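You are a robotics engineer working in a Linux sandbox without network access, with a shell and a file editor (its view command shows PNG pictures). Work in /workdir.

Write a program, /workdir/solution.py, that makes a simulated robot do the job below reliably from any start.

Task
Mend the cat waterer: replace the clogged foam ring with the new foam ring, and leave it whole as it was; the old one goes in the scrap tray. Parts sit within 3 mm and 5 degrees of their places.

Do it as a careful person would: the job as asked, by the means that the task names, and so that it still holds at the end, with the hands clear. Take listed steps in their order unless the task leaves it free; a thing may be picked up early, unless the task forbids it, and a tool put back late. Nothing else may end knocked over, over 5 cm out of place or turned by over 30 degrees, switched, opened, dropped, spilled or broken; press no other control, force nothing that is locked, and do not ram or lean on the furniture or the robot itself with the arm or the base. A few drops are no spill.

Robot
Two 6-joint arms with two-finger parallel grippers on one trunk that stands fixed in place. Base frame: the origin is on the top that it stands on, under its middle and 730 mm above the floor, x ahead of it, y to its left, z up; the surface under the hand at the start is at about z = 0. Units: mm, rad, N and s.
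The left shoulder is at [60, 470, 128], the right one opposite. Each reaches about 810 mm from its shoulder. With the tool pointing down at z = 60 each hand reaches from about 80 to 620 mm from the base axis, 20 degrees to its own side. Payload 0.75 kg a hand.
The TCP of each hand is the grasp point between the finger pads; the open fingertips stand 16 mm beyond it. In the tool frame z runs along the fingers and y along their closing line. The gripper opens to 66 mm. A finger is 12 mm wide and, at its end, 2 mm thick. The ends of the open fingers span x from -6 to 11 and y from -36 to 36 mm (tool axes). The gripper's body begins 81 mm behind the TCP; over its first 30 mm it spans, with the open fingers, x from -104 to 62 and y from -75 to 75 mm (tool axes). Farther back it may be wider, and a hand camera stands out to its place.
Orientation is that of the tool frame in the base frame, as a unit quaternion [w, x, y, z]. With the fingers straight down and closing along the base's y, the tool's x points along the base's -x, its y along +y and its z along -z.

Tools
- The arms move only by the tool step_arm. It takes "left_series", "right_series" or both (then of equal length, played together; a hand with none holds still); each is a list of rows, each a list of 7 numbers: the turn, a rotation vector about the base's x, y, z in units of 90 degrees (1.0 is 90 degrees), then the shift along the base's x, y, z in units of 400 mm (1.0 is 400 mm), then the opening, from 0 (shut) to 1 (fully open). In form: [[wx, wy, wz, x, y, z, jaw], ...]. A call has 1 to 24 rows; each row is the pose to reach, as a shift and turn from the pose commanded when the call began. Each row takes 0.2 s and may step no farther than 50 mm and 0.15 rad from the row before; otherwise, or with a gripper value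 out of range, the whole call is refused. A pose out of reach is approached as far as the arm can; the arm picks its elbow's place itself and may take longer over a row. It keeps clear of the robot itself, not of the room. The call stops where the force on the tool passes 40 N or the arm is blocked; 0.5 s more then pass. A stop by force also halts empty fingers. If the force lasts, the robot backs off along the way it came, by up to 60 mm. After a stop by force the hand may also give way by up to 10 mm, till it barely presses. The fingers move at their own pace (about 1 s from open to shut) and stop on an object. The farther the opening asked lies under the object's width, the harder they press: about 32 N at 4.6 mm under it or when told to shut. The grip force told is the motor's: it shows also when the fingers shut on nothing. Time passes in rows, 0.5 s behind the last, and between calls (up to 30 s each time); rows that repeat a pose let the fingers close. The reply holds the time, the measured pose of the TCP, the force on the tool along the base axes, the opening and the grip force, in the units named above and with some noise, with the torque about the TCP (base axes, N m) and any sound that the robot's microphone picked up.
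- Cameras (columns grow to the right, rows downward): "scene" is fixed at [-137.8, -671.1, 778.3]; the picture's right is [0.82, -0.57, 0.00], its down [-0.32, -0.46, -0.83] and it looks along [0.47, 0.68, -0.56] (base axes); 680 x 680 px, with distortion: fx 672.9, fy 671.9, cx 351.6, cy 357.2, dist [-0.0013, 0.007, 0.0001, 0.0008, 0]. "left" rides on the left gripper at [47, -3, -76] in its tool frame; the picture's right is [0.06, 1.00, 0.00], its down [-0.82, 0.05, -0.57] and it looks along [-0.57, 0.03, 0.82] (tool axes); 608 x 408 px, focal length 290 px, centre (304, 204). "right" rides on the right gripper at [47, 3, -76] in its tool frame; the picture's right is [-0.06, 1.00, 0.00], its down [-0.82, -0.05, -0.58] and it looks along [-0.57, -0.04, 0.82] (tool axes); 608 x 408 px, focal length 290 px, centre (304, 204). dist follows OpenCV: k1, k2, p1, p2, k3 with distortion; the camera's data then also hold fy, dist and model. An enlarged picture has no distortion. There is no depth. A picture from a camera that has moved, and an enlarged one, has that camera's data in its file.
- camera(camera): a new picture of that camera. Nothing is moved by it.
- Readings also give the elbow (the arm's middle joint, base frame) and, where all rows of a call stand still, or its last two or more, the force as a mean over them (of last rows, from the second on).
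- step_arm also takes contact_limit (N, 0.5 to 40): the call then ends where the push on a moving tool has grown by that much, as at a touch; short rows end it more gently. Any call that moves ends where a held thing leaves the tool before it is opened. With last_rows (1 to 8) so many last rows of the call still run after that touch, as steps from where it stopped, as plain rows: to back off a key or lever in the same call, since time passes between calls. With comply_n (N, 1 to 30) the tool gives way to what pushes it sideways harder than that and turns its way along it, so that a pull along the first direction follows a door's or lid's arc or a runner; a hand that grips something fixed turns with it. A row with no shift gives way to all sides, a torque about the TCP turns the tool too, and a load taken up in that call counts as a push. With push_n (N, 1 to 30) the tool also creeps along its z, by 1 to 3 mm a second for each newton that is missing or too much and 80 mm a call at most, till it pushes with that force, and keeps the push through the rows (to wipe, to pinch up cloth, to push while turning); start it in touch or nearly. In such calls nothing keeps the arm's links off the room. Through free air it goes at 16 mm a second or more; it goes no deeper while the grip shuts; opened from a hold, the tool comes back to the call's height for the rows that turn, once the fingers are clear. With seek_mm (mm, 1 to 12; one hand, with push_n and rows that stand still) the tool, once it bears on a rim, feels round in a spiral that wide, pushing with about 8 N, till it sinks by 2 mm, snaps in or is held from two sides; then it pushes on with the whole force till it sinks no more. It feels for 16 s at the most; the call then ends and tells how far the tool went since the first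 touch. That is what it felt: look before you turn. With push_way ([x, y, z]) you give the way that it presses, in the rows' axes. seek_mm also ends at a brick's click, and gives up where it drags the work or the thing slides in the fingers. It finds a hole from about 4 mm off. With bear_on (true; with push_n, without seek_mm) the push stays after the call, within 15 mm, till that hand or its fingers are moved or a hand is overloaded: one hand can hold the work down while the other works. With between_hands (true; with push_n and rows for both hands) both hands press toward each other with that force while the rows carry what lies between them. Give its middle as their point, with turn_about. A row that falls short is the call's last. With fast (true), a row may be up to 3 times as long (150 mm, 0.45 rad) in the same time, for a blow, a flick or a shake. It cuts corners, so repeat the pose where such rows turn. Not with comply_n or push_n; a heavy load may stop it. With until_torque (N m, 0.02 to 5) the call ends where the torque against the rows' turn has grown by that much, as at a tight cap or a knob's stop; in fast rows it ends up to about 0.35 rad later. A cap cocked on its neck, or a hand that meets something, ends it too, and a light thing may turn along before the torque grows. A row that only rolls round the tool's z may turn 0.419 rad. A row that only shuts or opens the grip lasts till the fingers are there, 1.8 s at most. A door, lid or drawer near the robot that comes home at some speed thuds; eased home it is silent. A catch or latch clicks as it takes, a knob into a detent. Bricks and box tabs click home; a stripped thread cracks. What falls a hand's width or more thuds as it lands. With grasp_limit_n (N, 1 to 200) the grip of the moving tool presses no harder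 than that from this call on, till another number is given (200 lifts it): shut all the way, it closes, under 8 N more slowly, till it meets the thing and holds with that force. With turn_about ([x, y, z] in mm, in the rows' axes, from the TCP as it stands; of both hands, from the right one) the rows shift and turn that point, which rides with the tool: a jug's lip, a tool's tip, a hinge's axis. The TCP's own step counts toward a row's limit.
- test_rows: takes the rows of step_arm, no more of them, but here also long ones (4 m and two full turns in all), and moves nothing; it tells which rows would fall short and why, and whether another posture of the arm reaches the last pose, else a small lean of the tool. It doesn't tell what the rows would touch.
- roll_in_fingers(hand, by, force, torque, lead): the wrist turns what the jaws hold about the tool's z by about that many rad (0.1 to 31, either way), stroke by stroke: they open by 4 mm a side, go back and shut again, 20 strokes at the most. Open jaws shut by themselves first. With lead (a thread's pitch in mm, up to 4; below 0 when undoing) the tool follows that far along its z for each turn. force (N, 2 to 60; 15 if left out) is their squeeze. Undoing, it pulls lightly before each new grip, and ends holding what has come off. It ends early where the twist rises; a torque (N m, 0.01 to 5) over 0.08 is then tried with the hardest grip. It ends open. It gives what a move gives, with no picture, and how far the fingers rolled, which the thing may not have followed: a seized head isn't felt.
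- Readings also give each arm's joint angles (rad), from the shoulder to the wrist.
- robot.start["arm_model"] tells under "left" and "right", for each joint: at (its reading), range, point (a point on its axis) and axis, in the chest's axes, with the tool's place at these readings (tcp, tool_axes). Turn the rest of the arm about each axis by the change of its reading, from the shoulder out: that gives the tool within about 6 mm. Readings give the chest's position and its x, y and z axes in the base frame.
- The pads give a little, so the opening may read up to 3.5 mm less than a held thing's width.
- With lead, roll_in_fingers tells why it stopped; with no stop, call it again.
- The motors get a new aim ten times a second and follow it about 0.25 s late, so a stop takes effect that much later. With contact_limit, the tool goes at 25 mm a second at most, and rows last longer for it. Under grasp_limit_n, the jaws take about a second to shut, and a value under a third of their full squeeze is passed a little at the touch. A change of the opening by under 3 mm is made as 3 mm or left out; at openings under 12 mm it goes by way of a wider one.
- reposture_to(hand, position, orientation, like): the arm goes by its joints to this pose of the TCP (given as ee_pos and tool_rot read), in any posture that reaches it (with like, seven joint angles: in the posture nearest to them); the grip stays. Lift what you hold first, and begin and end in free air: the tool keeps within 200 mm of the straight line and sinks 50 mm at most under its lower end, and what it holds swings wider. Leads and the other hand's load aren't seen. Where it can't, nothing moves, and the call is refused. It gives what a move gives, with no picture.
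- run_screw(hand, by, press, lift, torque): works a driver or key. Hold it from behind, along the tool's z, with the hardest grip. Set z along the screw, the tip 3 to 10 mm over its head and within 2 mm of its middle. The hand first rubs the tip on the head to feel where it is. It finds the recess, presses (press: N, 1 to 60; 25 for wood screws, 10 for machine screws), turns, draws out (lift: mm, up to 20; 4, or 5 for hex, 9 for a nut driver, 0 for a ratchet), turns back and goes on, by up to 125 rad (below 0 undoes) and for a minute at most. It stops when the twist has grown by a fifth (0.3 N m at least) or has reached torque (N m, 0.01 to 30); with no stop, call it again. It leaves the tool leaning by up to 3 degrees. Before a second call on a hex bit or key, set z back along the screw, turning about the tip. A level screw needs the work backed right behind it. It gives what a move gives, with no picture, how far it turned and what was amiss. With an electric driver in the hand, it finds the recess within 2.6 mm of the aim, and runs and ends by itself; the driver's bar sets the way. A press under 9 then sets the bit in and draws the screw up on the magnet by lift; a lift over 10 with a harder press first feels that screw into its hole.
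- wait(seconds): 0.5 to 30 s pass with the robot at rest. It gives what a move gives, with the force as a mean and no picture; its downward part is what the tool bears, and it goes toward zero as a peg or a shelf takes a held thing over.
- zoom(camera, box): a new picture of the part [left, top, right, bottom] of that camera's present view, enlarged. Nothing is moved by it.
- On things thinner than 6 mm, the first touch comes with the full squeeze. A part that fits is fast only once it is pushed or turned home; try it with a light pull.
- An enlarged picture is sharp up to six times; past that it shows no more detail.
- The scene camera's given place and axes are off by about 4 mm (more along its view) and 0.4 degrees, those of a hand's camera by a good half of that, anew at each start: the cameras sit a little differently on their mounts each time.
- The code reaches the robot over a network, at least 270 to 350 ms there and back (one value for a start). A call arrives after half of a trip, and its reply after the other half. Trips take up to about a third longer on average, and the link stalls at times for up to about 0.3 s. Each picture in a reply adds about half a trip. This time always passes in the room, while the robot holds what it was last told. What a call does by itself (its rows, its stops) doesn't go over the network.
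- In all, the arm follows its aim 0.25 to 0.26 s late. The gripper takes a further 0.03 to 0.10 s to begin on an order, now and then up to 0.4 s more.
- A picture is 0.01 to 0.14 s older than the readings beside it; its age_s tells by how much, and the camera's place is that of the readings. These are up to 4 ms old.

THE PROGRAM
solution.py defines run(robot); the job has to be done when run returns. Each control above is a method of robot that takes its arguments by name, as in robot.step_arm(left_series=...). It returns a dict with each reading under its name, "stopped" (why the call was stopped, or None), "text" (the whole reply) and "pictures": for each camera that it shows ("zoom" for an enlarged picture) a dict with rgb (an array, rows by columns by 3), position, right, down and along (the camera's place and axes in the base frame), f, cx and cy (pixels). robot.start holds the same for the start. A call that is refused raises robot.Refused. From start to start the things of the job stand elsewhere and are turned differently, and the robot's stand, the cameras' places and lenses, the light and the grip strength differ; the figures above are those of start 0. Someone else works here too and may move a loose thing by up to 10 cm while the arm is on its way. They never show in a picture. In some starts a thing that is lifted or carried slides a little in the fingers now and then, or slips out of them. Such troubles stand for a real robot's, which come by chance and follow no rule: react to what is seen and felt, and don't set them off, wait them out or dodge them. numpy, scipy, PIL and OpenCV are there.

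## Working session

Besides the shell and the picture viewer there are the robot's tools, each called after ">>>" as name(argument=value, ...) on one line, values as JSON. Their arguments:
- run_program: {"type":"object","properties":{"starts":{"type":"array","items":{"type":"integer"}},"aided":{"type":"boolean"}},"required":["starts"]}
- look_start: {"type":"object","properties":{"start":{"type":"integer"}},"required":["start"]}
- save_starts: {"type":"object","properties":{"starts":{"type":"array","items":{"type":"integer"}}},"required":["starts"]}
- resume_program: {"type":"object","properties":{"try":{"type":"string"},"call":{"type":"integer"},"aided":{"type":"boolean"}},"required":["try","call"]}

Start 0 reads:
time: 0.0
left_ee_pos: [257.0, 330.8, 354.1]
left_tool_rot: [-0.003, 0.0, 1.0, 0.003]
left_force: [-0.3, 0.3, -0.4]
left_ft_torque: [0.02, 0.0, 0.01]
left_finger_gap: 65.9
left_grip_force: 0.1
left_joint angles: [0.614, -0.298, 0.0, 1.452, 0.0, 1.997, 0.614]
left_elbow: [33.9, 488.1, 431.9]
right_ee_pos: [300.1, -470.1, 325.6]
right_tool_rot: [-0.005, -0.003, 1.0, -0.001]
right_force: [0.0, 0.4, 0.4]
right_ft_torque: [0.03, -0.03, 0.0]
right_finger_gap: 65.9
right_grip_force: 0.1
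right_joint angles: [0.002, -0.335, 0.0, 1.587, -0.003, 1.901, -0.005]
right_elbow: [17.1, -469.9, 430.9]
chest position: [0.0, 0.3, 128.1]
chest axes: [[1.0, 0.0, 0.0], [0.0, 1.0, 0.0], [0.0, 0.0, 1.0]]
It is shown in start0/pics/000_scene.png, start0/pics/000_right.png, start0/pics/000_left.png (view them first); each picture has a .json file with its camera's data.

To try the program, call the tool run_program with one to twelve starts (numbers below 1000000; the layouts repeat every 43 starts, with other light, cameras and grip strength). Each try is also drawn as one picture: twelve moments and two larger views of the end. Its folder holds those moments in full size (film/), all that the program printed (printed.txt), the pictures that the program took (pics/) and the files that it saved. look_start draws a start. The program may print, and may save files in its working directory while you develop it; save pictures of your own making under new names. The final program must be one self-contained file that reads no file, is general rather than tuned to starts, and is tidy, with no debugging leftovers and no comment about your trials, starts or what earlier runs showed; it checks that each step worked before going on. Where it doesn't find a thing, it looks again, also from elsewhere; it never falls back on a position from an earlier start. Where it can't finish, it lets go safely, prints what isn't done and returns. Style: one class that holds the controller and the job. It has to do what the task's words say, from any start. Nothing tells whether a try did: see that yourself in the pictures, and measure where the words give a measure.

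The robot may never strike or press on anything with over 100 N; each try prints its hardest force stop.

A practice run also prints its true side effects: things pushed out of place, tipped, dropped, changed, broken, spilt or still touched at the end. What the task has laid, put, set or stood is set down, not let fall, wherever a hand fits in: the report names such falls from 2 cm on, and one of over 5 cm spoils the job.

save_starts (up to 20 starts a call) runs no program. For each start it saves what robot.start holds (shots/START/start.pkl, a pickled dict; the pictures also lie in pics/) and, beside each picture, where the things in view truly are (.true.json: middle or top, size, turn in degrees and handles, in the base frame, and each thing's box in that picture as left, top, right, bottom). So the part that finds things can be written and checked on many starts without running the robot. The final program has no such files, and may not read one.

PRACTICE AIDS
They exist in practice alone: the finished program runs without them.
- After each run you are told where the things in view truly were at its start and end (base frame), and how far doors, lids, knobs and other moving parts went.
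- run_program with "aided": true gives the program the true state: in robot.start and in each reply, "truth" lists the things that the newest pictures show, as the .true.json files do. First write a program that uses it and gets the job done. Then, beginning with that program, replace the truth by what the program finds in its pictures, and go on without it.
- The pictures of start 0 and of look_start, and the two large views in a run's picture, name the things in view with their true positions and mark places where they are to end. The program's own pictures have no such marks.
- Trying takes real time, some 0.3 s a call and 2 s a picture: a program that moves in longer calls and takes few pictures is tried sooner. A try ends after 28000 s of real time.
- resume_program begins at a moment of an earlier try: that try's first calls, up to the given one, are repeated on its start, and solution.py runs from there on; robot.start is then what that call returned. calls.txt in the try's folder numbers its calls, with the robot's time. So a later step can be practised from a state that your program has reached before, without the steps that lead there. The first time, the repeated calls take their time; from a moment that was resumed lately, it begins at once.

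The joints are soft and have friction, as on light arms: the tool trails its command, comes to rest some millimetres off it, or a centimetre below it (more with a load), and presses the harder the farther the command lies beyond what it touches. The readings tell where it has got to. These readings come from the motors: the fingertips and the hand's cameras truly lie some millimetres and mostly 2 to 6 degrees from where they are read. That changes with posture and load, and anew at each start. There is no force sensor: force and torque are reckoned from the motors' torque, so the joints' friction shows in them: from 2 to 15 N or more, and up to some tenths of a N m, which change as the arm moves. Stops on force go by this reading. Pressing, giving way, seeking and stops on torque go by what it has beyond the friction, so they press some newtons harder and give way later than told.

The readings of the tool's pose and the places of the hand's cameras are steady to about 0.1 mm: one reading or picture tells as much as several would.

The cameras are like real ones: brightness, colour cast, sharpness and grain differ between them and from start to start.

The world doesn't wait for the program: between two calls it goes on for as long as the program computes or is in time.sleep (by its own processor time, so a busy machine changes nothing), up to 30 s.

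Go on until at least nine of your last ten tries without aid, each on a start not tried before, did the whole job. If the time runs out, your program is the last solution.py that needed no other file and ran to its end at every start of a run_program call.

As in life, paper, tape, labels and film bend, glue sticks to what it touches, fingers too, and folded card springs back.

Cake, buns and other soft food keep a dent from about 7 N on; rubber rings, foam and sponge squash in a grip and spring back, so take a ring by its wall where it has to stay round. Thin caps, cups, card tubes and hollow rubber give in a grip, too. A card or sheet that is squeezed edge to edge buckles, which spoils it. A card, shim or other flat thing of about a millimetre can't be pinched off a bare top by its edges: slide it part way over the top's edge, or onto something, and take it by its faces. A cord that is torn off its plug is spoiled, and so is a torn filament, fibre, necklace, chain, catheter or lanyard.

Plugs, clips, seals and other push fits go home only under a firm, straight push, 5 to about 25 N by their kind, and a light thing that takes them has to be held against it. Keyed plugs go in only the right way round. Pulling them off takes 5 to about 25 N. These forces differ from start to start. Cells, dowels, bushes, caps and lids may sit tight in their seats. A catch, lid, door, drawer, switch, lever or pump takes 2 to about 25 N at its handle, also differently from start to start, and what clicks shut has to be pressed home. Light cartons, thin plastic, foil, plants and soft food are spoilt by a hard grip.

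```bash
cd /workdir; ls -laR . | head -50; cat start0/pics/*.json; nproc; free -g; python3 -c "import cv2, scipy, numpy; print(cv2.__version__, scipy.__version__, numpy.__version__)"
```

```text
.:
total 16
drwxr-xr-x  4 agent agent 4096 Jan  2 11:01 .
drwxr-xr-x 22 root  root  4096 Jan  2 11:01 ..
drwxr-xr-x  2 agent agent 4096 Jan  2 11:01 pics
drwxr-xr-x  3 agent agent 4096 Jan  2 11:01 start0

./pics:
total 8
drwxr-xr-x 2 agent agent 4096 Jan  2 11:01 .
drwxr-xr-x 4 agent agent 4096 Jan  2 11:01 ..

./start0:
total 12
drwxr-xr-x 3 agent agent 4096 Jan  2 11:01 .
drwxr-xr-x 4 agent agent 4096 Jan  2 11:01 ..
drwxr-xr-x 2 agent agent 4096 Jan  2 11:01 pics

./start0/pics:
total 1444
drwxr-xr-x 2 agent agent   4096 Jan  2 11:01 .
drwxr-xr-x 3 agent agent   4096 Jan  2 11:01 ..
-rw-r--r-- 1 agent agent    194 Jan  1  1970 000_left.json
-rw-r--r-- 1 agent agent 356222 Jan  1  1970 000_left.png
-rw-r--r-- 1 agent agent    197 Jan  1  1970 000_right.json
-rw-r--r-- 1 agent agent 347354 Jan  1  1970 000_right.png
-rw-r--r-- 1 agent agent    274 Jan  1  1970 000_scene.json
-rw-r--r-- 1 agent agent 753531 Jan  1  1970 000_scene.png
{"position": [210.9, 326.7, 430.4], "right": [-0.0582, 0.9983, 0.007], "down": [0.8214, 0.0438, 0.5687], "along": [0.5674, 0.0388, -0.8225], "f": 289.5, "cx": 304.0, "cy": 204.0, "age_s": 0.037}{"position": [253.6, -468.0, 400.1], "right": [0.0568, 0.9984, -0.0023], "down": [0.8236, -0.0456, 0.5653], "along": [0.5643, -0.034, -0.8249], "f": 289.5, "cx": 304.0, "cy": 204.0, "age_s": 0.042}{"position": [-137.8, -671.1, 778.3], "right": [0.8231, -0.5679, 0.0], "down": [-0.3206, -0.4647, -0.8254], "along": [0.4687, 0.6794, -0.5645], "f": 672.9, "cx": 351.6, "cy": 357.2, "fy": 671.9, "dist": [-0.0013, 0.007, 0.0001, 0.0008, 0], "model": "radial", "age_s":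 0.062}2
               total        used        free      shared  buff/cache   available
Mem:               3           0           3           0           0           3
Swap:              0           0           0
4.12.0 1.16.1 2.3.5
```

View /workdir/start0/pics/000_scene.png

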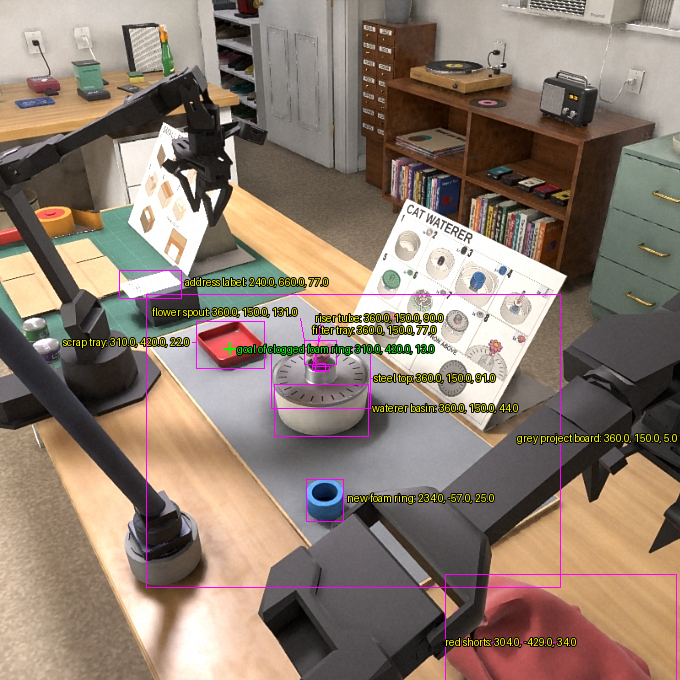

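View /workdir/start0/pics/000_right.png

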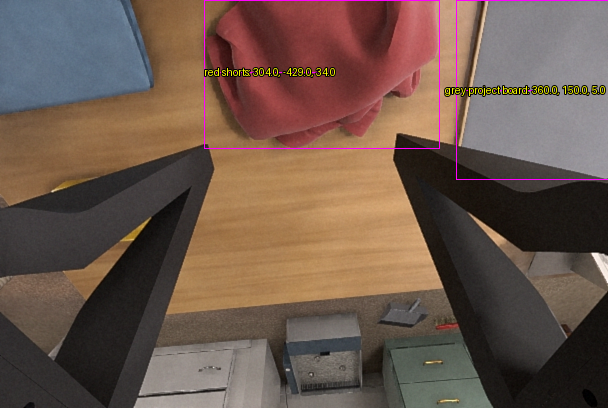

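View /workdir/start0/pics/000_left.png

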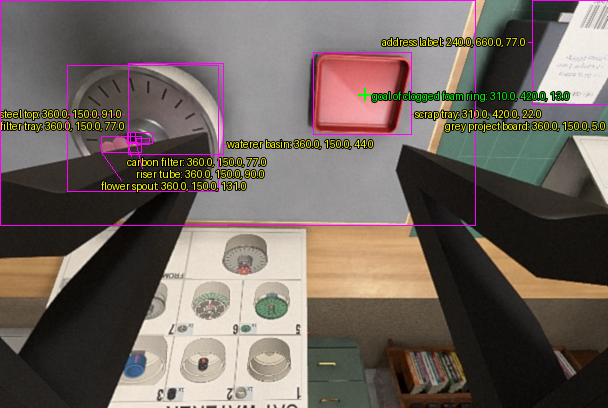

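>>> save_starts(starts=[0,1,2,3,4,5,6,7,8,9,10,11,12,13,14,15,16,17,18,19])

```text
shots/0: start.pkl, pics/000_scene.true.json, pics/000_right.true.json, pics/000_left.true.json
shots/1: start.pkl, pics/000_scene.true.json, pics/000_right.true.json, pics/000_left.true.json
shots/2: start.pkl, pics/000_scene.true.json, pics/000_right.true.json, pics/000_left.true.json
shots/3: start.pkl, pics/000_scene.true.json, pics/000_right.true.json, pics/000_left.true.json
shots/4: start.pkl, pics/000_scene.true.json, pics/000_right.true.json, pics/000_left.true.json
shots/5: start.pkl, pics/000_scene.true.json, pics/000_right.true.json, pics/000_left.true.json
shots/6: start.pkl, pics/000_scene.true.json, pics/000_right.true.json, pics/000_left.true.json
shots/7: start.pkl, pics/000_scene.true.json, pics/000_right.true.json, pics/000_left.true.json
shots/8: start.pkl, pics/000_scene.true.json, pics/000_right.true.json, pics/000_left.true.json
shots/9: start.pkl, pics/000_scene.true.json, pics/000_right.true.json, pics/000_left.true.json
shots/10: start.pkl, pics/000_scene.true.json, pics/000_right.true.json, pics/000_left.true.json
shots/11: start.pkl, pics/000_scene.true.json, pics/000_right.true.json, pics/000_left.true.json
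shots/12: start.pkl, pics/000_scene.true.json, pics/000_right.true.json, pics/000_left.true.json
shots/13: start.pkl, pics/000_scene.true.json, pics/000_right.true.json, pics/000_left.true.json
shots/14: start.pkl, pics/000_scene.true.json, pics/000_right.true.json, pics/000_left.true.json
shots/15: start.pkl, pics/000_scene.true.json, pics/000_right.true.json, pics/000_left.true.json
shots/16: start.pkl, pics/000_scene.true.json, pics/000_right.true.json, pics/000_left.true.json
shots/17: start.pkl, pics/000_scene.true.json, pics/000_right.true.json, pics/000_left.true.json
shots/18: start.pkl, pics/000_scene.true.json, pics/000_right.true.json, pics/000_left.true.json
shots/19: start.pkl, pics/000_scene.true.json, pics/000_right.true.json, pics/000_left.true.json
```

```bash
cd /workdir; ls -R shots/0; cat shots/0/pics/000_scene.true.json; echo; cat shots/0/pics/000_left.true.json; python3 -c "
import pickle
d=pickle.load(open('shots/0/start.pkl','rb'))
for k,v in d.items():
    if k=='pictures':
        for c,p in v.items(): print(c,{a:(b if a!='rgb' else b.shape) for a,b in p.items()})
    else: print(k,repr(v))
"
```

```text
shots/0:
pics
start.pkl

shots/0/pics:
000_left.json
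000_left.png
000_left.true.json
000_right.json
000_right.png
000_right.true.json
000_scene.json
000_scene.png
000_scene.true.json
{"time_s": 0.0, "things": [{"name": "new foam ring", "centre": [234.0, -57.0, 25.0], "size": [56.0, 56.0, 32.0], "yaw": 121.0, "tilt": 0, "foot_top_z": [9.0, 41.0], "box": [306, 479, 343, 521]}, {"name": "filter tray", "centre": [360.0, 150.0, 77.0], "size": [153.0, 153.0, 36.0], "yaw": -90.0, "tilt": 0, "foot_top_z": [59.0, 95.0], "box": [312, 366, 329, 370]}, {"name": "carbon filter", "centre": [360.0, 150.0, 77.0], "size": [136.0, 136.0, 28.0], "yaw": -90.0, "tilt": 0, "foot_top_z": [63.0, 91.0]}, {"name": "steel top", "centre": [360.0, 150.0, 91.0], "size": [172.0, 172.0, 36.0], "yaw": -90.0, "tilt": 0, "foot_top_z": [73.0, 109.0], "box": [271, 347, 370, 408]}, {"name": "riser tube", "centre": [360.0, 150.0, 90.0], "size": [52.0, 49.0, 83.0], "yaw": -90.0, "tilt": 0, "foot_top_z": [48.0, 131.0], "box": [315, 363, 325, 371]}, {"name": "flower spout", "centre": [360.0, 150.0, 131.0], "size": [53.0, 53.0, 28.0], "yaw": -90.0, "tilt": 0, "foot_top_z": [117.0, 145.0], "box": [304, 340, 336, 364]}, {"name": "scrap", "top": [310.0, 420.0, 13.0], "size": [114.0, 94.0], "yaw": -90.0}, {"name": "red shorts", "centre": [304.0, -429.0, 34.0], "corners": [[266.0, -578.0, 2.0], [385.0, -553.0, 3.0], [359.0, -324.0, 1.0], [211.0, -355.0, 34.0]], "top_z": 115.0, "own_corners": [[258.0, -419.0, 1.0], [267.0, -548.0, 1.0], [371.0, -547.0, 5.0], [397.0, -399.0, 2.0]], "lies_open": 0.18, "neck": [324.0, -505.0, 1.0], "box": [445, 574, 676, 715]}, {"name": "scrap tray", "centre": [310.0, 420.0, 22.0], "size": [120.0, 100.0, 25.0], "yaw": -90.0, "tilt": 0, "foot_top_z": [9.0, 34.0], "box": [196, 321, 264, 368]}, {"name": "waterer basin", "centre": [360.0, 150.0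, 44.0], "size": [170.0, 170.0, 70.0], "yaw": -90.0, "tilt": 0, "foot_top_z": [9.0, 79.0], "box": [274, 384, 368, 436]}, {"name": "grey project board", "centre": [360.0, 150.0, 5.0], "size": [800.0, 370.0, 9.0], "yaw": -90.0, "tilt": 0, "foot_top_z": [0.0, 9.0], "box": [146, 294, 560, 587]}, {"name": "address label", "centre": [240.0, 660.0, 77.0], "size": [76.0, 114.0, 0.0], "yaw": -90.0, "tilt": 0, "foot_top_z": [77.0, 78.0], "box": [119, 270, 181, 298]}]}
{"time_s": 0.0, "things": [{"name": "new foam ring", "centre": [234.0, -57.0, 25.0], "size": [56.0, 56.0, 32.0], "yaw": 121.0, "tilt": 0, "foot_top_z": [9.0, 41.0]}, {"name": "filter tray", "centre": [360.0, 150.0, 77.0], "size": [153.0, 153.0, 36.0], "yaw": -90.0, "tilt": 0, "foot_top_z": [59.0, 95.0], "box": [130, 132, 152, 143]}, {"name": "carbon filter", "centre": [360.0, 150.0, 77.0], "size": [136.0, 136.0, 28.0], "yaw": -90.0, "tilt": 0, "foot_top_z": [63.0, 91.0], "box": [127, 132, 135, 142]}, {"name": "steel top", "centre": [360.0, 150.0, 91.0], "size": [172.0, 172.0, 36.0], "yaw": -90.0, "tilt": 0, "foot_top_z": [73.0, 109.0], "box": [67, 65, 218, 191]}, {"name": "riser tube", "centre": [360.0, 150.0, 90.0], "size": [52.0, 49.0, 83.0], "yaw": -90.0, "tilt": 0, "foot_top_z": [48.0, 131.0], "box": [136, 138, 149, 144]}, {"name": "flower spout", "centre": [360.0, 150.0, 131.0], "size": [53.0, 53.0, 28.0], "yaw": -90.0, "tilt": 0, "foot_top_z": [117.0, 145.0], "box": [101, 136, 141, 152]}, {"name": "scrap", "top": [310.0, 420.0, 13.0], "size": [114.0, 94.0], "yaw": -90.0}, {"name": "red shorts", "centre": [304.0, -429.0, 34.0], "corners": [[266.0, -578.0, 2.0], [385.0, -553.0, 3.0], [359.0, -324.0, 1.0], [211.0, -355.0, 34.0]], "top_z": 115.0, "own_corners": [[258.0, -419.0, 1.0], [267.0, -548.0, 1.0], [371.0, -547.0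, 5.0], [397.0, -399.0, 2.0]], "lies_open": 0.18, "neck": [324.0, -505.0, 1.0]}, {"name": "scrap tray", "centre": [310.0, 420.0, 22.0], "size": [120.0, 100.0, 25.0], "yaw": -90.0, "tilt": 0, "foot_top_z": [9.0, 34.0], "box": [313, 52, 411, 134]}, {"name": "waterer basin", "centre": [360.0, 150.0, 44.0], "size": [170.0, 170.0, 70.0], "yaw": -90.0, "tilt": 0, "foot_top_z": [9.0, 79.0], "box": [128, 63, 223, 154]}, {"name": "grey project board", "centre": [360.0, 150.0, 5.0], "size": [800.0, 370.0, 9.0], "yaw": -90.0, "tilt": 0, "foot_top_z": [0.0, 9.0], "box": [0, 0, 475, 225]}, {"name": "address label", "centre": [240.0, 660.0, 77.0], "size": [76.0, 114.0, 0.0], "yaw": -90.0, "tilt": 0, "foot_top_z": [77.0, 78.0], "box": [532, 0, 608, 104]}]}stopped None
text 'time: 0.0\nleft_ee_pos: [257.0, 330.8, 354.1]\nleft_tool_rot: [-0.003, 0.0, 1.0, 0.003]\nleft_force: [-0.3, 0.3, -0.4]\nleft_ft_torque: [0.02, 0.0, 0.01]\nleft_finger_gap: 65.9\nleft_grip_force: 0.1\nleft_joint angles: [0.614, -0.298, 0.0, 1.452, 0.0, 1.997, 0.614]\nleft_elbow: [33.9, 488.1, 431.9]\nright_ee_pos: [300.1, -470.1, 325.6]\nright_tool_rot: [-0.005, -0.003, 1.0, -0.001]\nright_force: [0.0, 0.4, 0.4]\nright_ft_torque: [0.03, -0.03, 0.0]\nright_finger_gap: 65.9\nright_grip_force: 0.1\nright_joint angles: [0.002, -0.335, 0.0, 1.587, -0.003, 1.901, -0.005]\nright_elbow: [17.1, -469.9, 430.9]\nchest position: [0.0, 0.3, 128.1]\nchest axes: [[1.0, 0.0, 0.0], [0.0, 1.0, 0.0], [0.0, 0.0, 1.0]]'
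time 0.0
left_ee_pos [257.0, 330.8, 354.1]
left_tool_rot [-0.003, 0.0, 1.0, 0.003]
left_force [-0.3, 0.3, -0.4]
left_ft_torque [0.02, 0.0, 0.01]
left_finger_gap 65.9
left_grip_force 0.1
left_joint angles [0.614, -0.298, 0.0, 1.452, 0.0, 1.997, 0.614]
left_elbow [33.9, 488.1, 431.9]
right_ee_pos [300.1, -470.1, 325.6]
right_tool_rot [-0.005, -0.003, 1.0, -0.001]
right_force [0.0, 0.4, 0.4]
right_ft_torque [0.03, -0.03, 0.0]
right_finger_gap 65.9
right_grip_force 0.1
right_joint angles [0.002, -0.335, 0.0, 1.587, -0.003, 1.901, -0.005]
right_elbow [17.1, -469.9, 430.9]
chest position [0.0, 0.3, 128.1]
chest axes [[1.0, 0.0, 0.0], [0.0, 1.0, 0.0], [0.0, 0.0, 1.0]]
scene {'position': array([-137.8, -671.1,  778.3]), 'right': array([ 0.8231, -0.5679,  0.    ]), 'down': array([-0.3206, -0.4647, -0.8254]), 'along': array([ 0.4687,  0.6794, -0.5645]), 'f': 672.9, 'cx': 351.6, 'cy': 357.2, 'fy': 671.9, 'dist': array([-0.0013,  0.007 ,  0.0001,  0.0008,  0.    ]), 'model': 'radial', 'age_s': 0.062, 'rgb': (680, 680, 3)}
right {'position': array([ 253.6, -468. ,  400.1]), 'right': array([ 0.0568,  0.9984, -0.0023]), 'down': array([ 0.8236, -0.0456,  0.5653]), 'along': array([ 0.5643, -0.034 , -0.8249]), 'f': 289.5, 'cx': 304.0, 'cy': 204.0, 'age_s': 0.042, 'rgb': (408, 608, 3)}
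left {'position': array([210.9, 326.7, 430.4]), 'right': array([-0.0582,  0.9983,  0.007 ]), 'down': array([0.8214, 0.0438, 0.5687]), 'along': array([ 0.5674,  0.0388, -0.8225]), 'f': 289.5, 'cx': 304.0, 'cy': 204.0, 'age_s': 0.037, 'rgb': (408, 608, 3)}
arm_model {'left': {'at': [0.61523, -0.2988, 0.0, 1.45194, -0.0007, 1.99701, 0.61366], 'range': [[-3.05433, 3.05433], [-1.81514, 1.22173], [0.0, 0.0], [0.03491, 3.10669], [-3.05433, 3.05433], [-1.8326, 2.19911], [-3.05433, 3.05433]], 'point': [[60.0, 470.0, -48.0], [60.0, 470.0, 0.0], [60.0, 470.0, 0.0], [34.4, 488.1, 304.3], [183.7, 382.6, 385.4], [258.3, 329.9, 426.0], [257.6, 330.4, 321.2]], 'axis': [[0.0, 0.0, -1.0], [0.5771, 0.8166, 0.0], [0.0, 0.0, 0.0], [0.5771, 0.8166, 0.0], [-0.7465, 0.5275, -0.4056], [0.5769, 0.8168, 0.0007], [0.0066, -0.0055, 1.0]], 'slides': [False, False, False, False, False, False, False], 'tcp': [257.0, 331.0, 226.2], 'tool_axes': [[-1.0, 0.0004, 0.0058], [0.0004, 1.0, 0.0055], [-0.0058, 0.0055, -1.0]]}, 'right': {'at': [0.00192, -0.33563, 0.0, 1.58668, -0.00262, 1.90101, -0.00436], 'range': [[-3.05433, 3.05433], [-1.81514, 1.22173], [0.0, 0.0], [0.03491, 3.10669], [-3.05433, 3.05433], [-1.8326, 2.19911], [-3.05433, 3.05433]], 'point': [[60.0, -470.0, -48.0], [60.0, -470.0, 0.0], [60.0, -470.0, 0.0], [17.4, -470.1, 302.9], [207.3, -469.7, 365.8], [302.2, -469.6, 397.2], [301.1, -469.8, 292.5]], 'axis': [[0.0, 0.0, 1.0], [-0.0018, 1.0, 0.0], [0.0, 0.0, 0.0], [-0.0018, 1.0, 0.0], [0.9493, 0.0018, 0.3144], [-0.001, 1.0, -0.0025], [-0.0105, -0.0025, -0.9999]], 'slides': [False, False, False, False, False, False, False], 'tcp': [300.2, -470.1, 197.5], 'tool_axes': [[-0.9999, -0.0046, 0.0097], [-0.0046, 1.0, -0.0025], [-0.0097, -0.0025, -1.0]]}}
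```

>>> save_starts(starts=[20,21,22,23,24,25,26,27,28,29,30,31,32,33,34,35,36,37,38,39])

```text
shots/20: start.pkl, pics/000_scene.true.json, pics/000_right.true.json, pics/000_left.true.json
shots/21: start.pkl, pics/000_scene.true.json, pics/000_right.true.json, pics/000_left.true.json
shots/22: start.pkl, pics/000_scene.true.json, pics/000_right.true.json, pics/000_left.true.json
shots/23: start.pkl, pics/000_scene.true.json, pics/000_right.true.json, pics/000_left.true.json
shots/24: start.pkl, pics/000_scene.true.json, pics/000_right.true.json, pics/000_left.true.json
shots/25: start.pkl, pics/000_scene.true.json, pics/000_right.true.json, pics/000_left.true.json
shots/26: start.pkl, pics/000_scene.true.json, pics/000_right.true.json, pics/000_left.true.json
shots/27: start.pkl, pics/000_scene.true.json, pics/000_right.true.json, pics/000_left.true.json
shots/28: start.pkl, pics/000_scene.true.json, pics/000_right.true.json, pics/000_left.true.json
shots/29: start.pkl, pics/000_scene.true.json, pics/000_right.true.json, pics/000_left.true.json
shots/30: start.pkl, pics/000_scene.true.json, pics/000_right.true.json, pics/000_left.true.json
shots/31: start.pkl, pics/000_scene.true.json, pics/000_right.true.json, pics/000_left.true.json
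shots/32: start.pkl, pics/000_scene.true.json, pics/000_right.true.json, pics/000_left.true.json
shots/33: start.pkl, pics/000_scene.true.json, pics/000_right.true.json, pics/000_left.true.json
shots/34: start.pkl, pics/000_scene.true.json, pics/000_right.true.json, pics/000_left.true.json
shots/35: start.pkl, pics/000_scene.true.json, pics/000_right.true.json, pics/000_left.true.json
shots/36: start.pkl, pics/000_scene.true.json, pics/000_right.true.json, pics/000_left.true.json
shots/37: start.pkl, pics/000_scene.true.json, pics/000_right.true.json, pics/000_left.true.json
shots/38: start.pkl, pics/000_scene.true.json, pics/000_right.true.json, pics/000_left.true.json
shots/39: start.pkl, pics/000_scene.true.json, pics/000_right.true.json, pics/000_left.true.json
```

>>> save_starts(starts=[40,41,42,43,44])

```text
shots/40: start.pkl, pics/000_scene.true.json, pics/000_right.true.json, pics/000_left.true.json
shots/41: start.pkl, pics/000_scene.true.json, pics/000_right.true.json, pics/000_left.true.json
shots/42: start.pkl, pics/000_scene.true.json, pics/000_right.true.json, pics/000_left.true.json
shots/43: start.pkl, pics/000_scene.true.json, pics/000_right.true.json, pics/000_left.true.json
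shots/44: start.pkl, pics/000_scene.true.json, pics/000_right.true.json, pics/000_left.true.json
```

```bash
cd /workdir; cat > summ.py <<'E'
import json,pickle,numpy as np
for s in range(45):
    try:
        T={}
        for c in ['scene','left','right']:
            for t in json.load(open(f'shots/{s}/pics/000_{c}.true.json'))['things']: T[t['name']]=t
    except Exception as e: print(s,e); continue
    d=pickle.load(open(f'shots/{s}/start.pkl','rb'))
    def f(n):
        t=T.get(n)
        return '-' if not t else f"{[int(x) for x in t['centre']]} {t.get('yaw')}"
    print(s,'basin',f('waterer basin'),'ring',f('new foam ring'),'tray',f('scrap tray'),'board',f('grey project board'),'L',d['left_ee_pos'],'R',d['right_ee_pos'],'cam',d['pictures']['scene']['position'], d['chest position'], [n for n in T if n not in ['new foam ring','filter tray','carbon filter','steel top','riser tube','flower spout','scrap','scrap tray','waterer basin','grey project board']])
E
python3 summ.py
```

```text
0 basin [360, 150, 44] -90.0 ring [234, -57, 25] 121.0 tray [310, 420, 22] -90.0 board [360, 150, 5] -90.0 L [257.0, 330.8, 354.1] R [300.1, -470.1, 325.6] cam [-137.8 -671.1  778.3] [0.0, 0.3, 128.1] ['red shorts', 'address label']
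1 basin [360, 200, 44] -90.0 ring [261, -11, 25] -179.0 tray [310, 470, 22] -90.0 board [360, 200, 5] -90.0 L [295.4, 369.5, 354.7] R [300.1, -470.0, 326.1] cam [ -87.4  -26.6 1132.5] [-0.2, -0.0, 128.0] ['red shorts', 'address label']
2 basin [360, 150, 44] -90.0 ring [229, -66, 25] 131.0 tray [310, 420, 22] -90.0 board [360, 150, 5] -90.0 L [308.1, 337.2, 297.9] R [300.1, -470.1, 325.2] cam [  80.3   24.2 1166.4] [0.0, 0.0, 127.8] ['red shorts', 'address label', 'label feeder', 'cat waterer leaflet']
3 basin [360, 150, 44] -90.0 ring [230, -92, 25] 138.0 tray [310, 420, 22] -90.0 board [360, 150, 5] -90.0 L [298.5, 293.4, 332.6] R [300.1, -470.1, 324.9] cam [  87.2   74.9 1164.7] [0.1, -0.1, 128.0] ['red shorts', 'address label']
4 basin [360, 150, 44] -90.0 ring [247, 18, 25] 178.0 tray [310, 420, 22] -90.0 board [360, 150, 5] -90.0 L [337.2, 336.4, 271.8] R [300.0, -469.6, 325.6] cam [  25.4 -163.6 1137. ] [0.1, 0.3, 128.0] ['red shorts', 'address label', 'label feeder', 'cat waterer leaflet', 'toy fish']
5 basin [360, 150, 44] -90.0 ring [232, -107, 25] 72.0 tray [310, 420, 22] -90.0 board [360, 150, 5] -90.0 L [343.3, 365.0, 271.6] R [300.5, -469.9, 326.0] cam [-246.9   10.3 1430. ] [-0.1, -0.0, 128.0] ['red shorts', 'address label', 'label feeder', 'cat waterer leaflet', 'toy fish']
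6 basin [360, 200, 44] -90.0 ring [287, -36, 25] 100.0 tray [310, 470, 22] -90.0 board [360, 200, 5] -90.0 L [265.0, 324.4, 356.0] R [300.3, -469.9, 325.2] cam [  24.  -473.9 1023.3] [-0.1, 0.0, 128.0] ['red shorts']
7 basin [360, 150, 44] -90.0 ring [245, -12, 25] -108.0 tray [310, 420, 22] -90.0 board [360, 150, 5] -90.0 L [281.4, 345.3, 320.5] R [300.3, -470.0, 325.0] cam [ -72.3  -31.3 1118. ] [0.2, 0.1, 128.0] ['red shorts', 'address label', 'label feeder', 'toy fish']
8 basin [360, 150, 44] -90.0 ring [281, -93, 25] -105.0 tray [310, 420, 22] -90.0 board [360, 150, 5] -90.0 L [388.3, 348.2, 271.0] R [300.1, -470.1, 325.9] cam [  60.1  -42.6 1150.7] [0.0, -0.0, 128.0] ['red shorts', 'cat waterer leaflet', 'address label', 'label feeder']
9 basin [360, 150, 44] -90.0 ring [262, -53, 25] -179.0 tray [310, 420, 22] -90.0 board [360, 150, 5] -90.0 L [270.0, 320.1, 343.9] R [300.2, -470.0, 325.2] cam [  48.8 -234.8 1123.7] [0.1, 0.0, 127.9] ['red shorts', 'address label']
10 basin [360, 200, 44] -90.0 ring [248, -3, 25] 36.0 tray [310, 470, 22] -90.0 board [360, 200, 5] -90.0 L [319.0, 486.0, 298.5] R [300.1, -469.9, 325.6] cam [  61.7 -122.5 1171.3] [-0.0, 0.0, 128.1] ['red shorts', 'address label', 'label feeder', 'toy fish', 'treat box']
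11 basin [360, 200, 44] -90.0 ring [256, -46, 25] 41.0 tray [310, 470, 22] -90.0 board [360, 200, 5] -90.0 L [265.3, 324.3, 352.2] R [300.1, -470.0, 326.0] cam [  30.3 -101.5 1165.2] [-0.1, -0.1, 128.1] ['red shorts']
12 basin [360, 150, 44] -90.0 ring [218, -67, 25] -110.0 tray [310, 420, 22] -90.0 board [360, 150, 5] -90.0 L [359.5, 354.0, 272.1] R [300.1, -470.1, 325.3] cam [  70.8 -204.  1143.8] [0.0, -0.1, 128.1] ['red shorts', 'address label', 'label feeder', 'cat waterer leaflet']
13 basin [360, 150, 44] -90.0 ring [267, -130, 25] 88.0 tray [310, 420, 22] -90.0 board [360, 150, 5] -90.0 L [284.0, 308.4, 317.5] R [299.9, -470.1, 325.4] cam [  81.1   51.4 1159.4] [-0.1, 0.2, 127.8] ['red shorts', 'address label']
14 basin [360, 150, 44] -90.0 ring [230, -17, 25] 158.0 tray [310, 420, 22] -90.0 board [360, 150, 5] -90.0 L [277.0, 374.4, 377.2] R [300.4, -469.8, 326.1] cam [  34.5  135.9 1146.9] [-0.1, 0.0, 127.9] ['red shorts', 'address label', 'label feeder']
15 basin [360, 150, 44] -90.0 ring [285, -78, 25] -151.0 tray [310, 420, 22] -90.0 board [360, 150, 5] -90.0 L [311.2, 280.5, 271.9] R [300.4, -470.0, 325.9] cam [ -72.1 -343.5 1432.1] [-0.1, -0.0, 128.1] ['red shorts', 'cat waterer leaflet', 'address label', 'label feeder']
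16 basin [360, 200, 44] -90.0 ring [297, -57, 25] -179.0 tray [310, 470, 22] -90.0 board [360, 200, 5] -90.0 L [369.7, 415.5, 271.6] R [300.6, -470.0, 325.2] cam [  32.   -88.9 1158.3] [-0.1, -0.1, 128.0] ['red shorts', 'address label', 'label feeder', 'cat waterer leaflet']
17 basin [360, 150, 44] -90.0 ring [277, -39, 25] 26.0 tray [310, 420, 22] -90.0 board [360, 150, 5] -90.0 L [277.5, 314.2, 332.9] R [299.9, -470.1, 325.3] cam [  39.8 -509.8  998. ] [0.1, 0.0, 128.0] ['red shorts', 'address label']
18 basin [360, 150, 44] -90.0 ring [291, 1, 25] 140.0 tray [310, 420, 22] -90.0 board [360, 150, 5] -90.0 L [257.8, 330.6, 354.6] R [300.2, -469.5, 326.2] cam [ -72.2 -710.8  748. ] [-0.0, 0.1, 128.1] ['red shorts', 'address label']
19 basin [360, 150, 44] -90.0 ring [219, -125, 25] -89.0 tray [310, 420, 22] -90.0 board [360, 150, 5] -90.0 L [301.0, 291.3, 319.2] R [300.1, -470.3, 325.5] cam [  19.1  103.  1151. ] [-0.0, 0.0, 127.9] ['red shorts', 'address label', 'cat waterer leaflet']
20 basin [360, 150, 44] -90.0 ring [286, -9, 25] 107.0 tray [310, 420, 22] -90.0 board [360, 150, 5] -90.0 L [303.4, 366.9, 271.9] R [300.2, -470.0, 326.0] cam [  76.5 -241.7 1124.2] [0.1, 0.1, 127.9] ['red shorts', 'address label', 'label feeder', 'toy fish', 'cat waterer leaflet']
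21 basin [360, 150, 44] -90.0 ring [215, -56, 25] -81.0 tray [310, 420, 22] -90.0 board [360, 150, 5] -90.0 L [369.4, 422.3, 272.3] R [299.9, -469.8, 325.9] cam [  53.1 -107.3 1157.7] [0.1, -0.1, 128.0] ['red shorts', 'address label', 'label feeder', 'toy fish', 'cat waterer leaflet']
22 basin [360, 150, 44] -90.0 ring [234, -15, 25] -80.0 tray [310, 420, 22] -90.0 board [360, 150, 5] -90.0 L [304.7, 356.5, 336.3] R [300.1, -469.6, 325.7] cam [-240.2  -96.9 1429. ] [-0.0, -0.1, 128.0] ['red shorts', 'address label', 'label feeder']
23 basin [360, 150, 44] -90.0 ring [313, -131, 25] 81.0 tray [310, 420, 22] -90.0 board [360, 150, 5] -90.0 L [283.3, 308.3, 353.5] R [300.4, -469.9, 325.3] cam [  56.   -57.1 1145.4] [-0.0, 0.0, 128.1] ['red shorts']
24 basin [360, 150, 44] -90.0 ring [236, -81, 25] 73.0 tray [310, 420, 22] -90.0 board [360, 150, 5] -90.0 L [277.9, 370.3, 348.3] R [300.1, -470.3, 325.7] cam [  71.4   26.  1163.7] [-0.1, -0.1, 127.8] ['red shorts', 'address label', 'label feeder']
25 basin [360, 150, 44] -90.0 ring [232, -44, 25] -64.0 tray [310, 420, 22] -90.0 board [360, 150, 5] -90.0 L [281.0, 350.4, 339.9] R [300.2, -469.9, 325.7] cam [-245.    -7.2 1432. ] [0.1, 0.1, 128.0] ['red shorts', 'address label', 'label feeder']
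26 basin [360, 150, 44] -90.0 ring [285, -63, 25] -143.0 tray [310, 420, 22] -90.0 board [360, 150, 5] -90.0 L [372.3, 339.2, 271.4] R [300.3, -469.8, 325.0] cam [  50.4   61.  1148.1] [0.0, 0.0, 128.0] ['red shorts', 'cat waterer leaflet', 'address label', 'label feeder']
27 basin [360, 150, 44] -90.0 ring [263, -99, 25] 158.0 tray [310, 420, 22] -90.0 board [360, 150, 5] -90.0 L [297.2, 295.1, 343.4] R [300.0, -470.0, 326.0] cam [  89.4  -65.  1160.1] [0.0, 0.0, 128.1] ['red shorts']
28 basin [360, 150, 44] -90.0 ring [231, -35, 25] 90.0 tray [310, 420, 22] -90.0 board [360, 150, 5] -90.0 L [351.3, 416.0, 312.5] R [300.0, -470.1, 325.4] cam [  56.2  -11.4 1161. ] [-0.0, 0.0, 128.1] ['red shorts', 'address label', 'label feeder', 'toy fish']
29 basin [360, 150, 44] -90.0 ring [260, 6, 25] -158.0 tray [310, 420, 22] -90.0 board [360, 150, 5] -90.0 L [290.0, 302.4, 344.9] R [300.0, -469.8, 326.1] cam [ -68.7   27.2 1116. ] [0.0, -0.1, 128.0] ['red shorts', 'address label']
30 basin [360, 150, 44] -90.0 ring [259, 10, 25] 28.0 tray [310, 420, 22] -90.0 board [360, 150, 5] -90.0 L [255.5, 331.1, 347.2] R [300.2, -470.1, 325.1] cam [-239.6  -33.9 1423.3] [-0.1, -0.1, 127.9] ['red shorts', 'address label', 'label feeder']
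31 basin [360, 150, 44] -90.0 ring [222, -93, 25] -105.0 tray [310, 420, 22] -90.0 board [360, 150, 5] -90.0 L [358.5, 415.1, 324.4] R [300.4, -469.9, 325.1] cam [ -48.3  -69.  1131.3] [-0.1, 0.0, 128.1] ['red shorts', 'address label', 'label feeder']
32 basin [360, 150, 44] -90.0 ring [279, -27, 25] -173.0 tray [310, 420, 22] -90.0 board [360, 150, 5] -90.0 L [281.5, 387.3, 335.7] R [300.4, -469.7, 325.9] cam [ -59.    31.6 1114.6] [0.1, -0.0, 127.9] ['red shorts', 'address label', 'label feeder', 'toy fish']
33 basin [360, 150, 44] -90.0 ring [261, -115, 25] 109.0 tray [310, 420, 22] -90.0 board [360, 150, 5] -90.0 L [286.8, 305.8, 326.4] R [300.4, -470.2, 325.7] cam [  20.4 -530.2  977.1] [0.0, 0.0, 128.1] ['red shorts', 'address label']
34 basin [360, 150, 44] -90.0 ring [250, -52, 25] 59.0 tray [310, 420, 22] -90.0 board [360, 150, 5] -90.0 L [367.7, 451.7, 313.5] R [300.5, -469.7, 325.6] cam [  80.1 -220.7 1136.7] [0.1, 0.1, 127.9] ['red shorts', 'address label', 'label feeder', 'toy fish']
35 basin [360, 150, 44] -90.0 ring [249, -135, 25] -17.0 tray [310, 420, 22] -90.0 board [360, 150, 5] -90.0 L [310.6, 394.8, 298.1] R [300.4, -469.9, 325.2] cam [  -6.3 -179.  1122.7] [-0.1, 0.1, 128.1] ['red shorts', 'address label', 'label feeder', 'toy fish']
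36 basin [360, 150, 44] -90.0 ring [236, -106, 25] -122.0 tray [310, 420, 22] -90.0 board [360, 150, 5] -90.0 L [327.8, 392.7, 313.8] R [300.6, -470.0, 325.8] cam [  78.4 -257.1 1129.8] [-0.0, -0.2, 128.0] ['red shorts', 'address label', 'label feeder', 'toy fish']
37 basin [360, 200, 44] -90.0 ring [224, -85, 25] 117.0 tray [310, 470, 22] -90.0 board [360, 200, 5] -90.0 L [294.3, 334.9, 328.2] R [300.3, -469.8, 325.5] cam [-143.6  531.1  968.4] [0.2, 0.2, 128.2] ['red shorts']
38 basin [360, 150, 44] -90.0 ring [224, -37, 25] 133.0 tray [310, 420, 22] -90.0 board [360, 150, 5] -90.0 L [243.6, 340.8, 383.0] R [300.2, -469.8, 324.9] cam [-157.  -391.4  994.3] [0.0, 0.1, 128.1] ['red shorts', 'address label']
39 basin [360, 150, 44] -90.0 ring [286, -26, 25] 176.0 tray [310, 420, 22] -90.0 board [360, 150, 5] -90.0 L [396.6, 380.6, 271.6] R [300.1, -469.8, 325.8] cam [  90.7 -135.8 1146.6] [0.1, -0.0, 127.9] ['red shorts', 'address label', 'label feeder', 'cat waterer leaflet']
40 basin [360, 150, 44] -90.0 ring [255, 15, 25] 154.0 tray [310, 420, 22] -90.0 board [360, 150, 5] -90.0 L [265.0, 324.6, 359.5] R [300.0, -469.5, 325.8] cam [  90.4   29.8 1162.6] [-0.4, -0.1, 127.9] ['red shorts', 'address label']
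41 basin [360, 150, 44] -90.0 ring [250, -82, 25] 126.0 tray [310, 420, 22] -90.0 board [360, 150, 5] -90.0 L [315.6, 351.4, 271.7] R [300.3, -469.7, 325.2] cam [  81.1   58.3 1162. ] [0.1, -0.0, 128.1] ['red shorts', 'address label', 'label feeder', 'toy fish', 'cat waterer leaflet']
42 basin [360, 150, 44] -90.0 ring [277, -59, 25] 25.0 tray [310, 420, 22] -90.0 board [360, 150, 5] -90.0 L [417.4, 402.9, 270.4] R [300.3, -469.8, 326.1] cam [ -84.1   55.7 1103.4] [-0.0, 0.0, 128.1] ['red shorts', 'address label', 'label feeder', 'cat waterer leaflet']
43 basin [360, 150, 44] -90.0 ring [234, -57, 25] 121.0 tray [310, 420, 22] -90.0 board [360, 150, 5] -90.0 L [318.7, 433.6, 300.2] R [300.4, -469.8, 325.4] cam [ -17.6 -203.7 1116.9] [-0.1, -0.1, 128.0] ['red shorts', 'address label', 'label feeder', 'toy fish', 'treat box']
44 basin [360, 200, 44] -90.0 ring [261, -11, 25] -179.0 tray [310, 470, 22] -90.0 board [360, 200, 5] -90.0 L [280.9, 391.8, 272.3] R [300.2, -470.0, 326.2] cam [-8.0000e-01  4.2400e+01  1.1644e+03] [-0.0, 0.1, 127.9] ['red shorts', 'address label', 'label feeder', 'toy fish']
```

```bash
cd /workdir; cat > mont.py <<'E'
import sys,cv2,numpy as np
def mont(files,out,cols,scale=1.0):
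    ims=[cv2.imread(f) if isinstance(f,str) else f for f in files]
    ims=[cv2.resize(i,None,fx=scale,fy=scale,interpolation=cv2.INTER_AREA if scale<1 else cv2.INTER_CUBIC) for i in ims]
    h=max(i.shape[0] for i in ims); w=max(i.shape[1] for i in ims)
    rows=(len(ims)+cols-1)//cols
    M=np.zeros((rows*h,cols*w,3),np.uint8)
    for k,i in enumerate(ims):
        M[k//cols*h:k//cols*h+i.shape[0],k%cols*w:k%cols*w+i.shape[1]]=i
        if isinstance(files[k],str): cv2.putText(M,files[k][-22:],(k%cols*w+3,k//cols*h+12),0,0.4,(0,255,255),1)
    cv2.imwrite(out,M)
if __name__=='__main__':
    mont(sys.argv[4:],sys.argv[1],int(sys.argv[2]),float(sys.argv[3]))
E
python3 mont.py m.png 3 0.8 shots/{1,2,5,6,18,37}/pics/000_scene.png
python3 - <<'E'
import json
S={}
for s in range(45):
    for t in json.load(open(f'shots/{s}/pics/000_scene.true.json'))['things']:
        if t['name'] in ('red shorts',): continue
        S.setdefault(t['name'],set()).add((tuple(t.get('size',())),tuple(t.get('foot_top_z',())), t.get('yaw') if 'ring' not in t['name'] else 0, tuple(t.get('centre',[0,0])[:2]) if 'ring' not in t['name'] else 0))
for k,v in S.items(): print(k,list(v)[:8])
E
```

```text
new foam ring [((56.0, 56.0, 32.0), (9.0, 41.0), 0, 0)]
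filter tray [((153.0, 153.0, 36.0), (59.0, 95.0), -90.0, (360.0, 150.0)), ((153.0, 153.0, 36.0), (59.0, 95.0), -90.0, (360.0, 200.0))]
carbon filter [((136.0, 136.0, 28.0), (63.0, 91.0), -90.0, (360.0, 200.0)), ((136.0, 136.0, 28.0), (63.0, 91.0), -90.0, (360.0, 150.0))]
steel top [((172.0, 172.0, 36.0), (73.0, 109.0), -90.0, (360.0, 200.0)), ((172.0, 172.0, 36.0), (73.0, 109.0), -90.0, (360.0, 150.0))]
riser tube [((52.0, 49.0, 83.0), (48.0, 131.0), -90.0, (360.0, 200.0)), ((52.0, 49.0, 83.0), (48.0, 131.0), -90.0, (360.0, 150.0))]
flower spout [((53.0, 53.0, 28.0), (117.0, 145.0), -90.0, (360.0, 150.0)), ((53.0, 53.0, 28.0), (117.0, 145.0), -90.0, (360.0, 200.0))]
scrap [((114.0, 94.0), (), -90.0, (0, 0))]
scrap tray [((120.0, 100.0, 25.0), (9.0, 34.0), -90.0, (310.0, 470.0)), ((120.0, 100.0, 25.0), (9.0, 34.0), -90.0, (310.0, 420.0))]
waterer basin [((170.0, 170.0, 70.0), (9.0, 79.0), -90.0, (360.0, 150.0)), ((170.0, 170.0, 70.0), (9.0, 79.0), -90.0, (360.0, 200.0))]
grey project board [((800.0, 370.0, 9.0), (0.0, 9.0), -90.0, (360.0, 200.0)), ((800.0, 370.0, 9.0), (0.0, 9.0), -90.0, (360.0, 150.0))]
address label [((76.0, 114.0, 0.0), (77.0, 78.0), -90.0, (240.0, 710.0)), ((76.0, 114.0, 0.0), (77.0, 78.0), -90.0, (240.0, 660.0))]
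label feeder [((120.0, 118.0, 75.0), (2.0, 77.0), -90.0, (266.0, 710.0)), ((120.0, 118.0, 75.0), (2.0, 77.0), -90.0, (266.0, 660.0))]
cat waterer leaflet [((420.0, 193.0, 265.0), (0.0, 265.0), -90.0, (657.0, 200.0)), ((420.0, 193.0, 265.0), (0.0, 265.0), -90.0, (657.0, 150.0))]
toy fish [((74.0, 34.0, 22.0), (2.0, 24.0), -5.0, (97.0, 615.0)), ((74.0, 34.0, 22.0), (2.0, 24.0), -5.0, (97.0, 665.0))]
treat box [((45.0, 75.0, 32.0), (2.0, 34.0), -87.0, (98.0, 705.0)), ((45.0, 75.0, 32.0), (2.0, 34.0), -87.0, (98.0, 755.0))]
```

View /workdir/m.png

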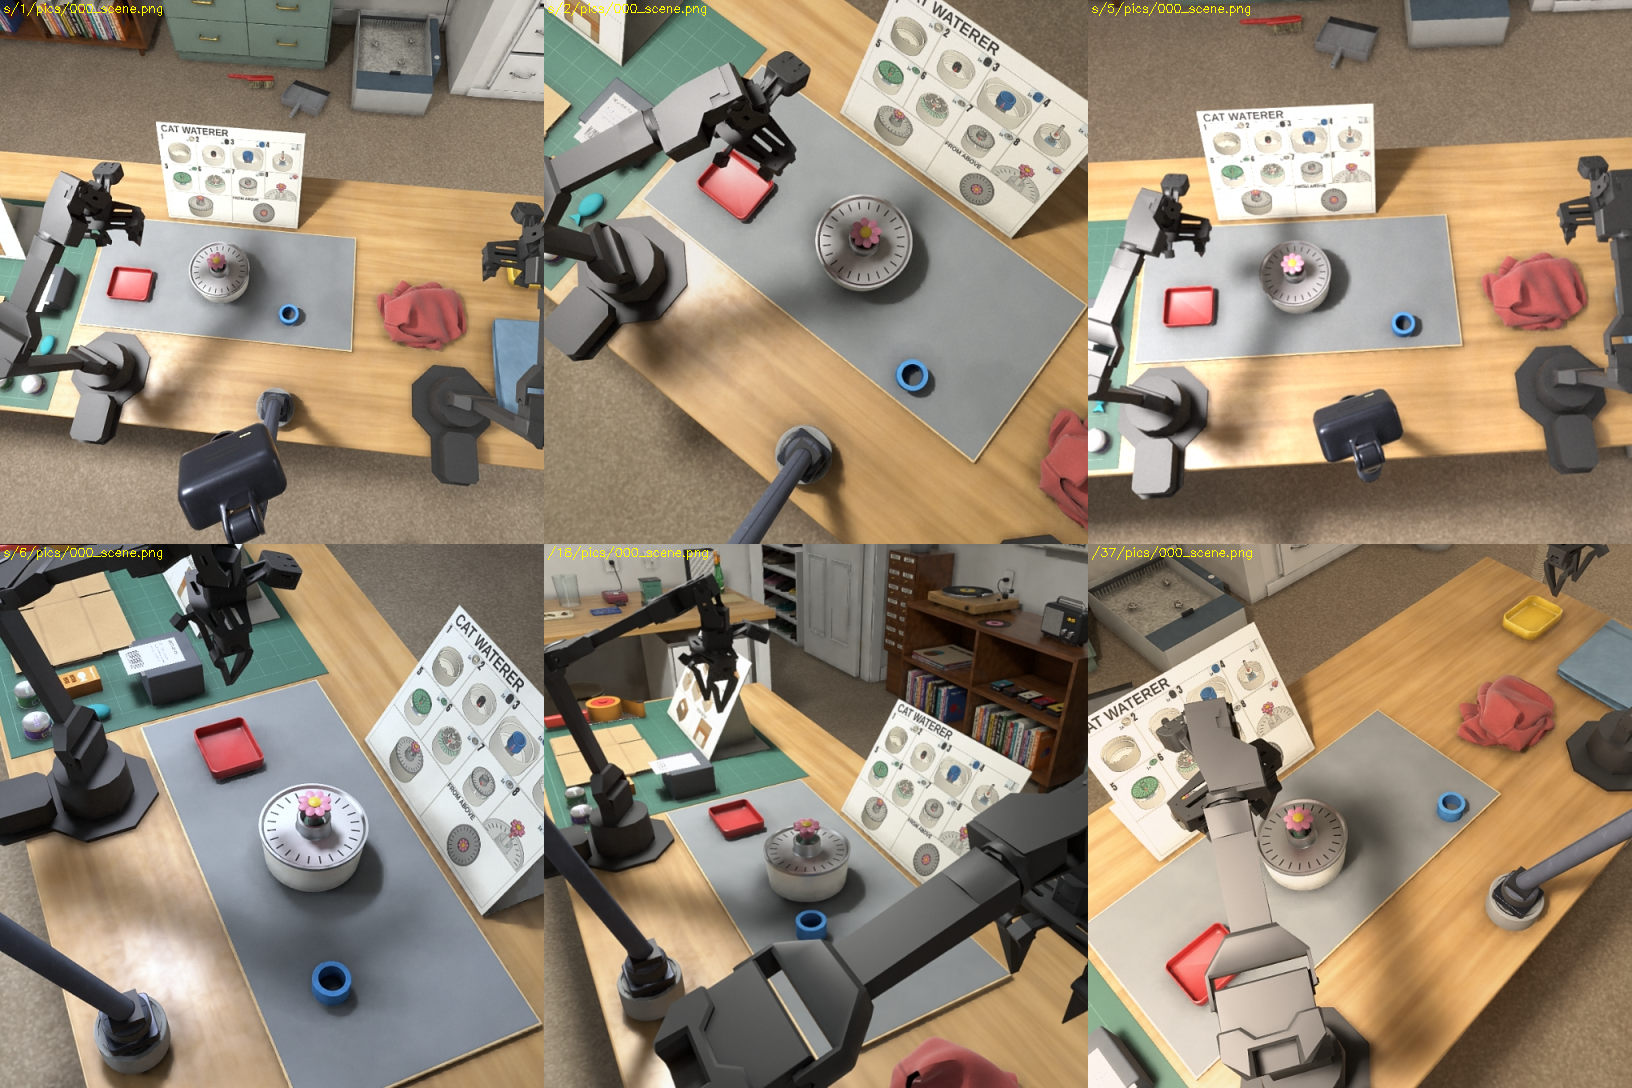

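```bash
cd /workdir; cat > solution.py <<'E'
import numpy as np, cv2
def run(robot):
    p=robot.start['pictures']['scene']
    def proj(X):
        d=np.array(X)-p['position']; z=d@p['along']
        return p['cx']+p['f']*(d@p['right'])/z, p['cy']+p['f']*(d@p['down'])/z
    def zoom(X,h,name):
        u,v=proj(X)
        r=robot.zoom(camera='scene',box=[int(max(0,u-h)),int(max(0,v-h)),int(min(680,u+h)),int(min(680,v+h))])
        print(r['text']); print({k:v for k,v in r['pictures']['zoom'].items() if k!='rgb'}, r['pictures']['zoom']['rgb'].shape)
    zoom([360,150,100],70,'w')
    for y in (270,150,30):
        for x,z in ((660,200),(590,70)):
            zoom([x,y,z],60,'l')
    print(robot.start.get('truth'))
E
```

```text
(no output)
```

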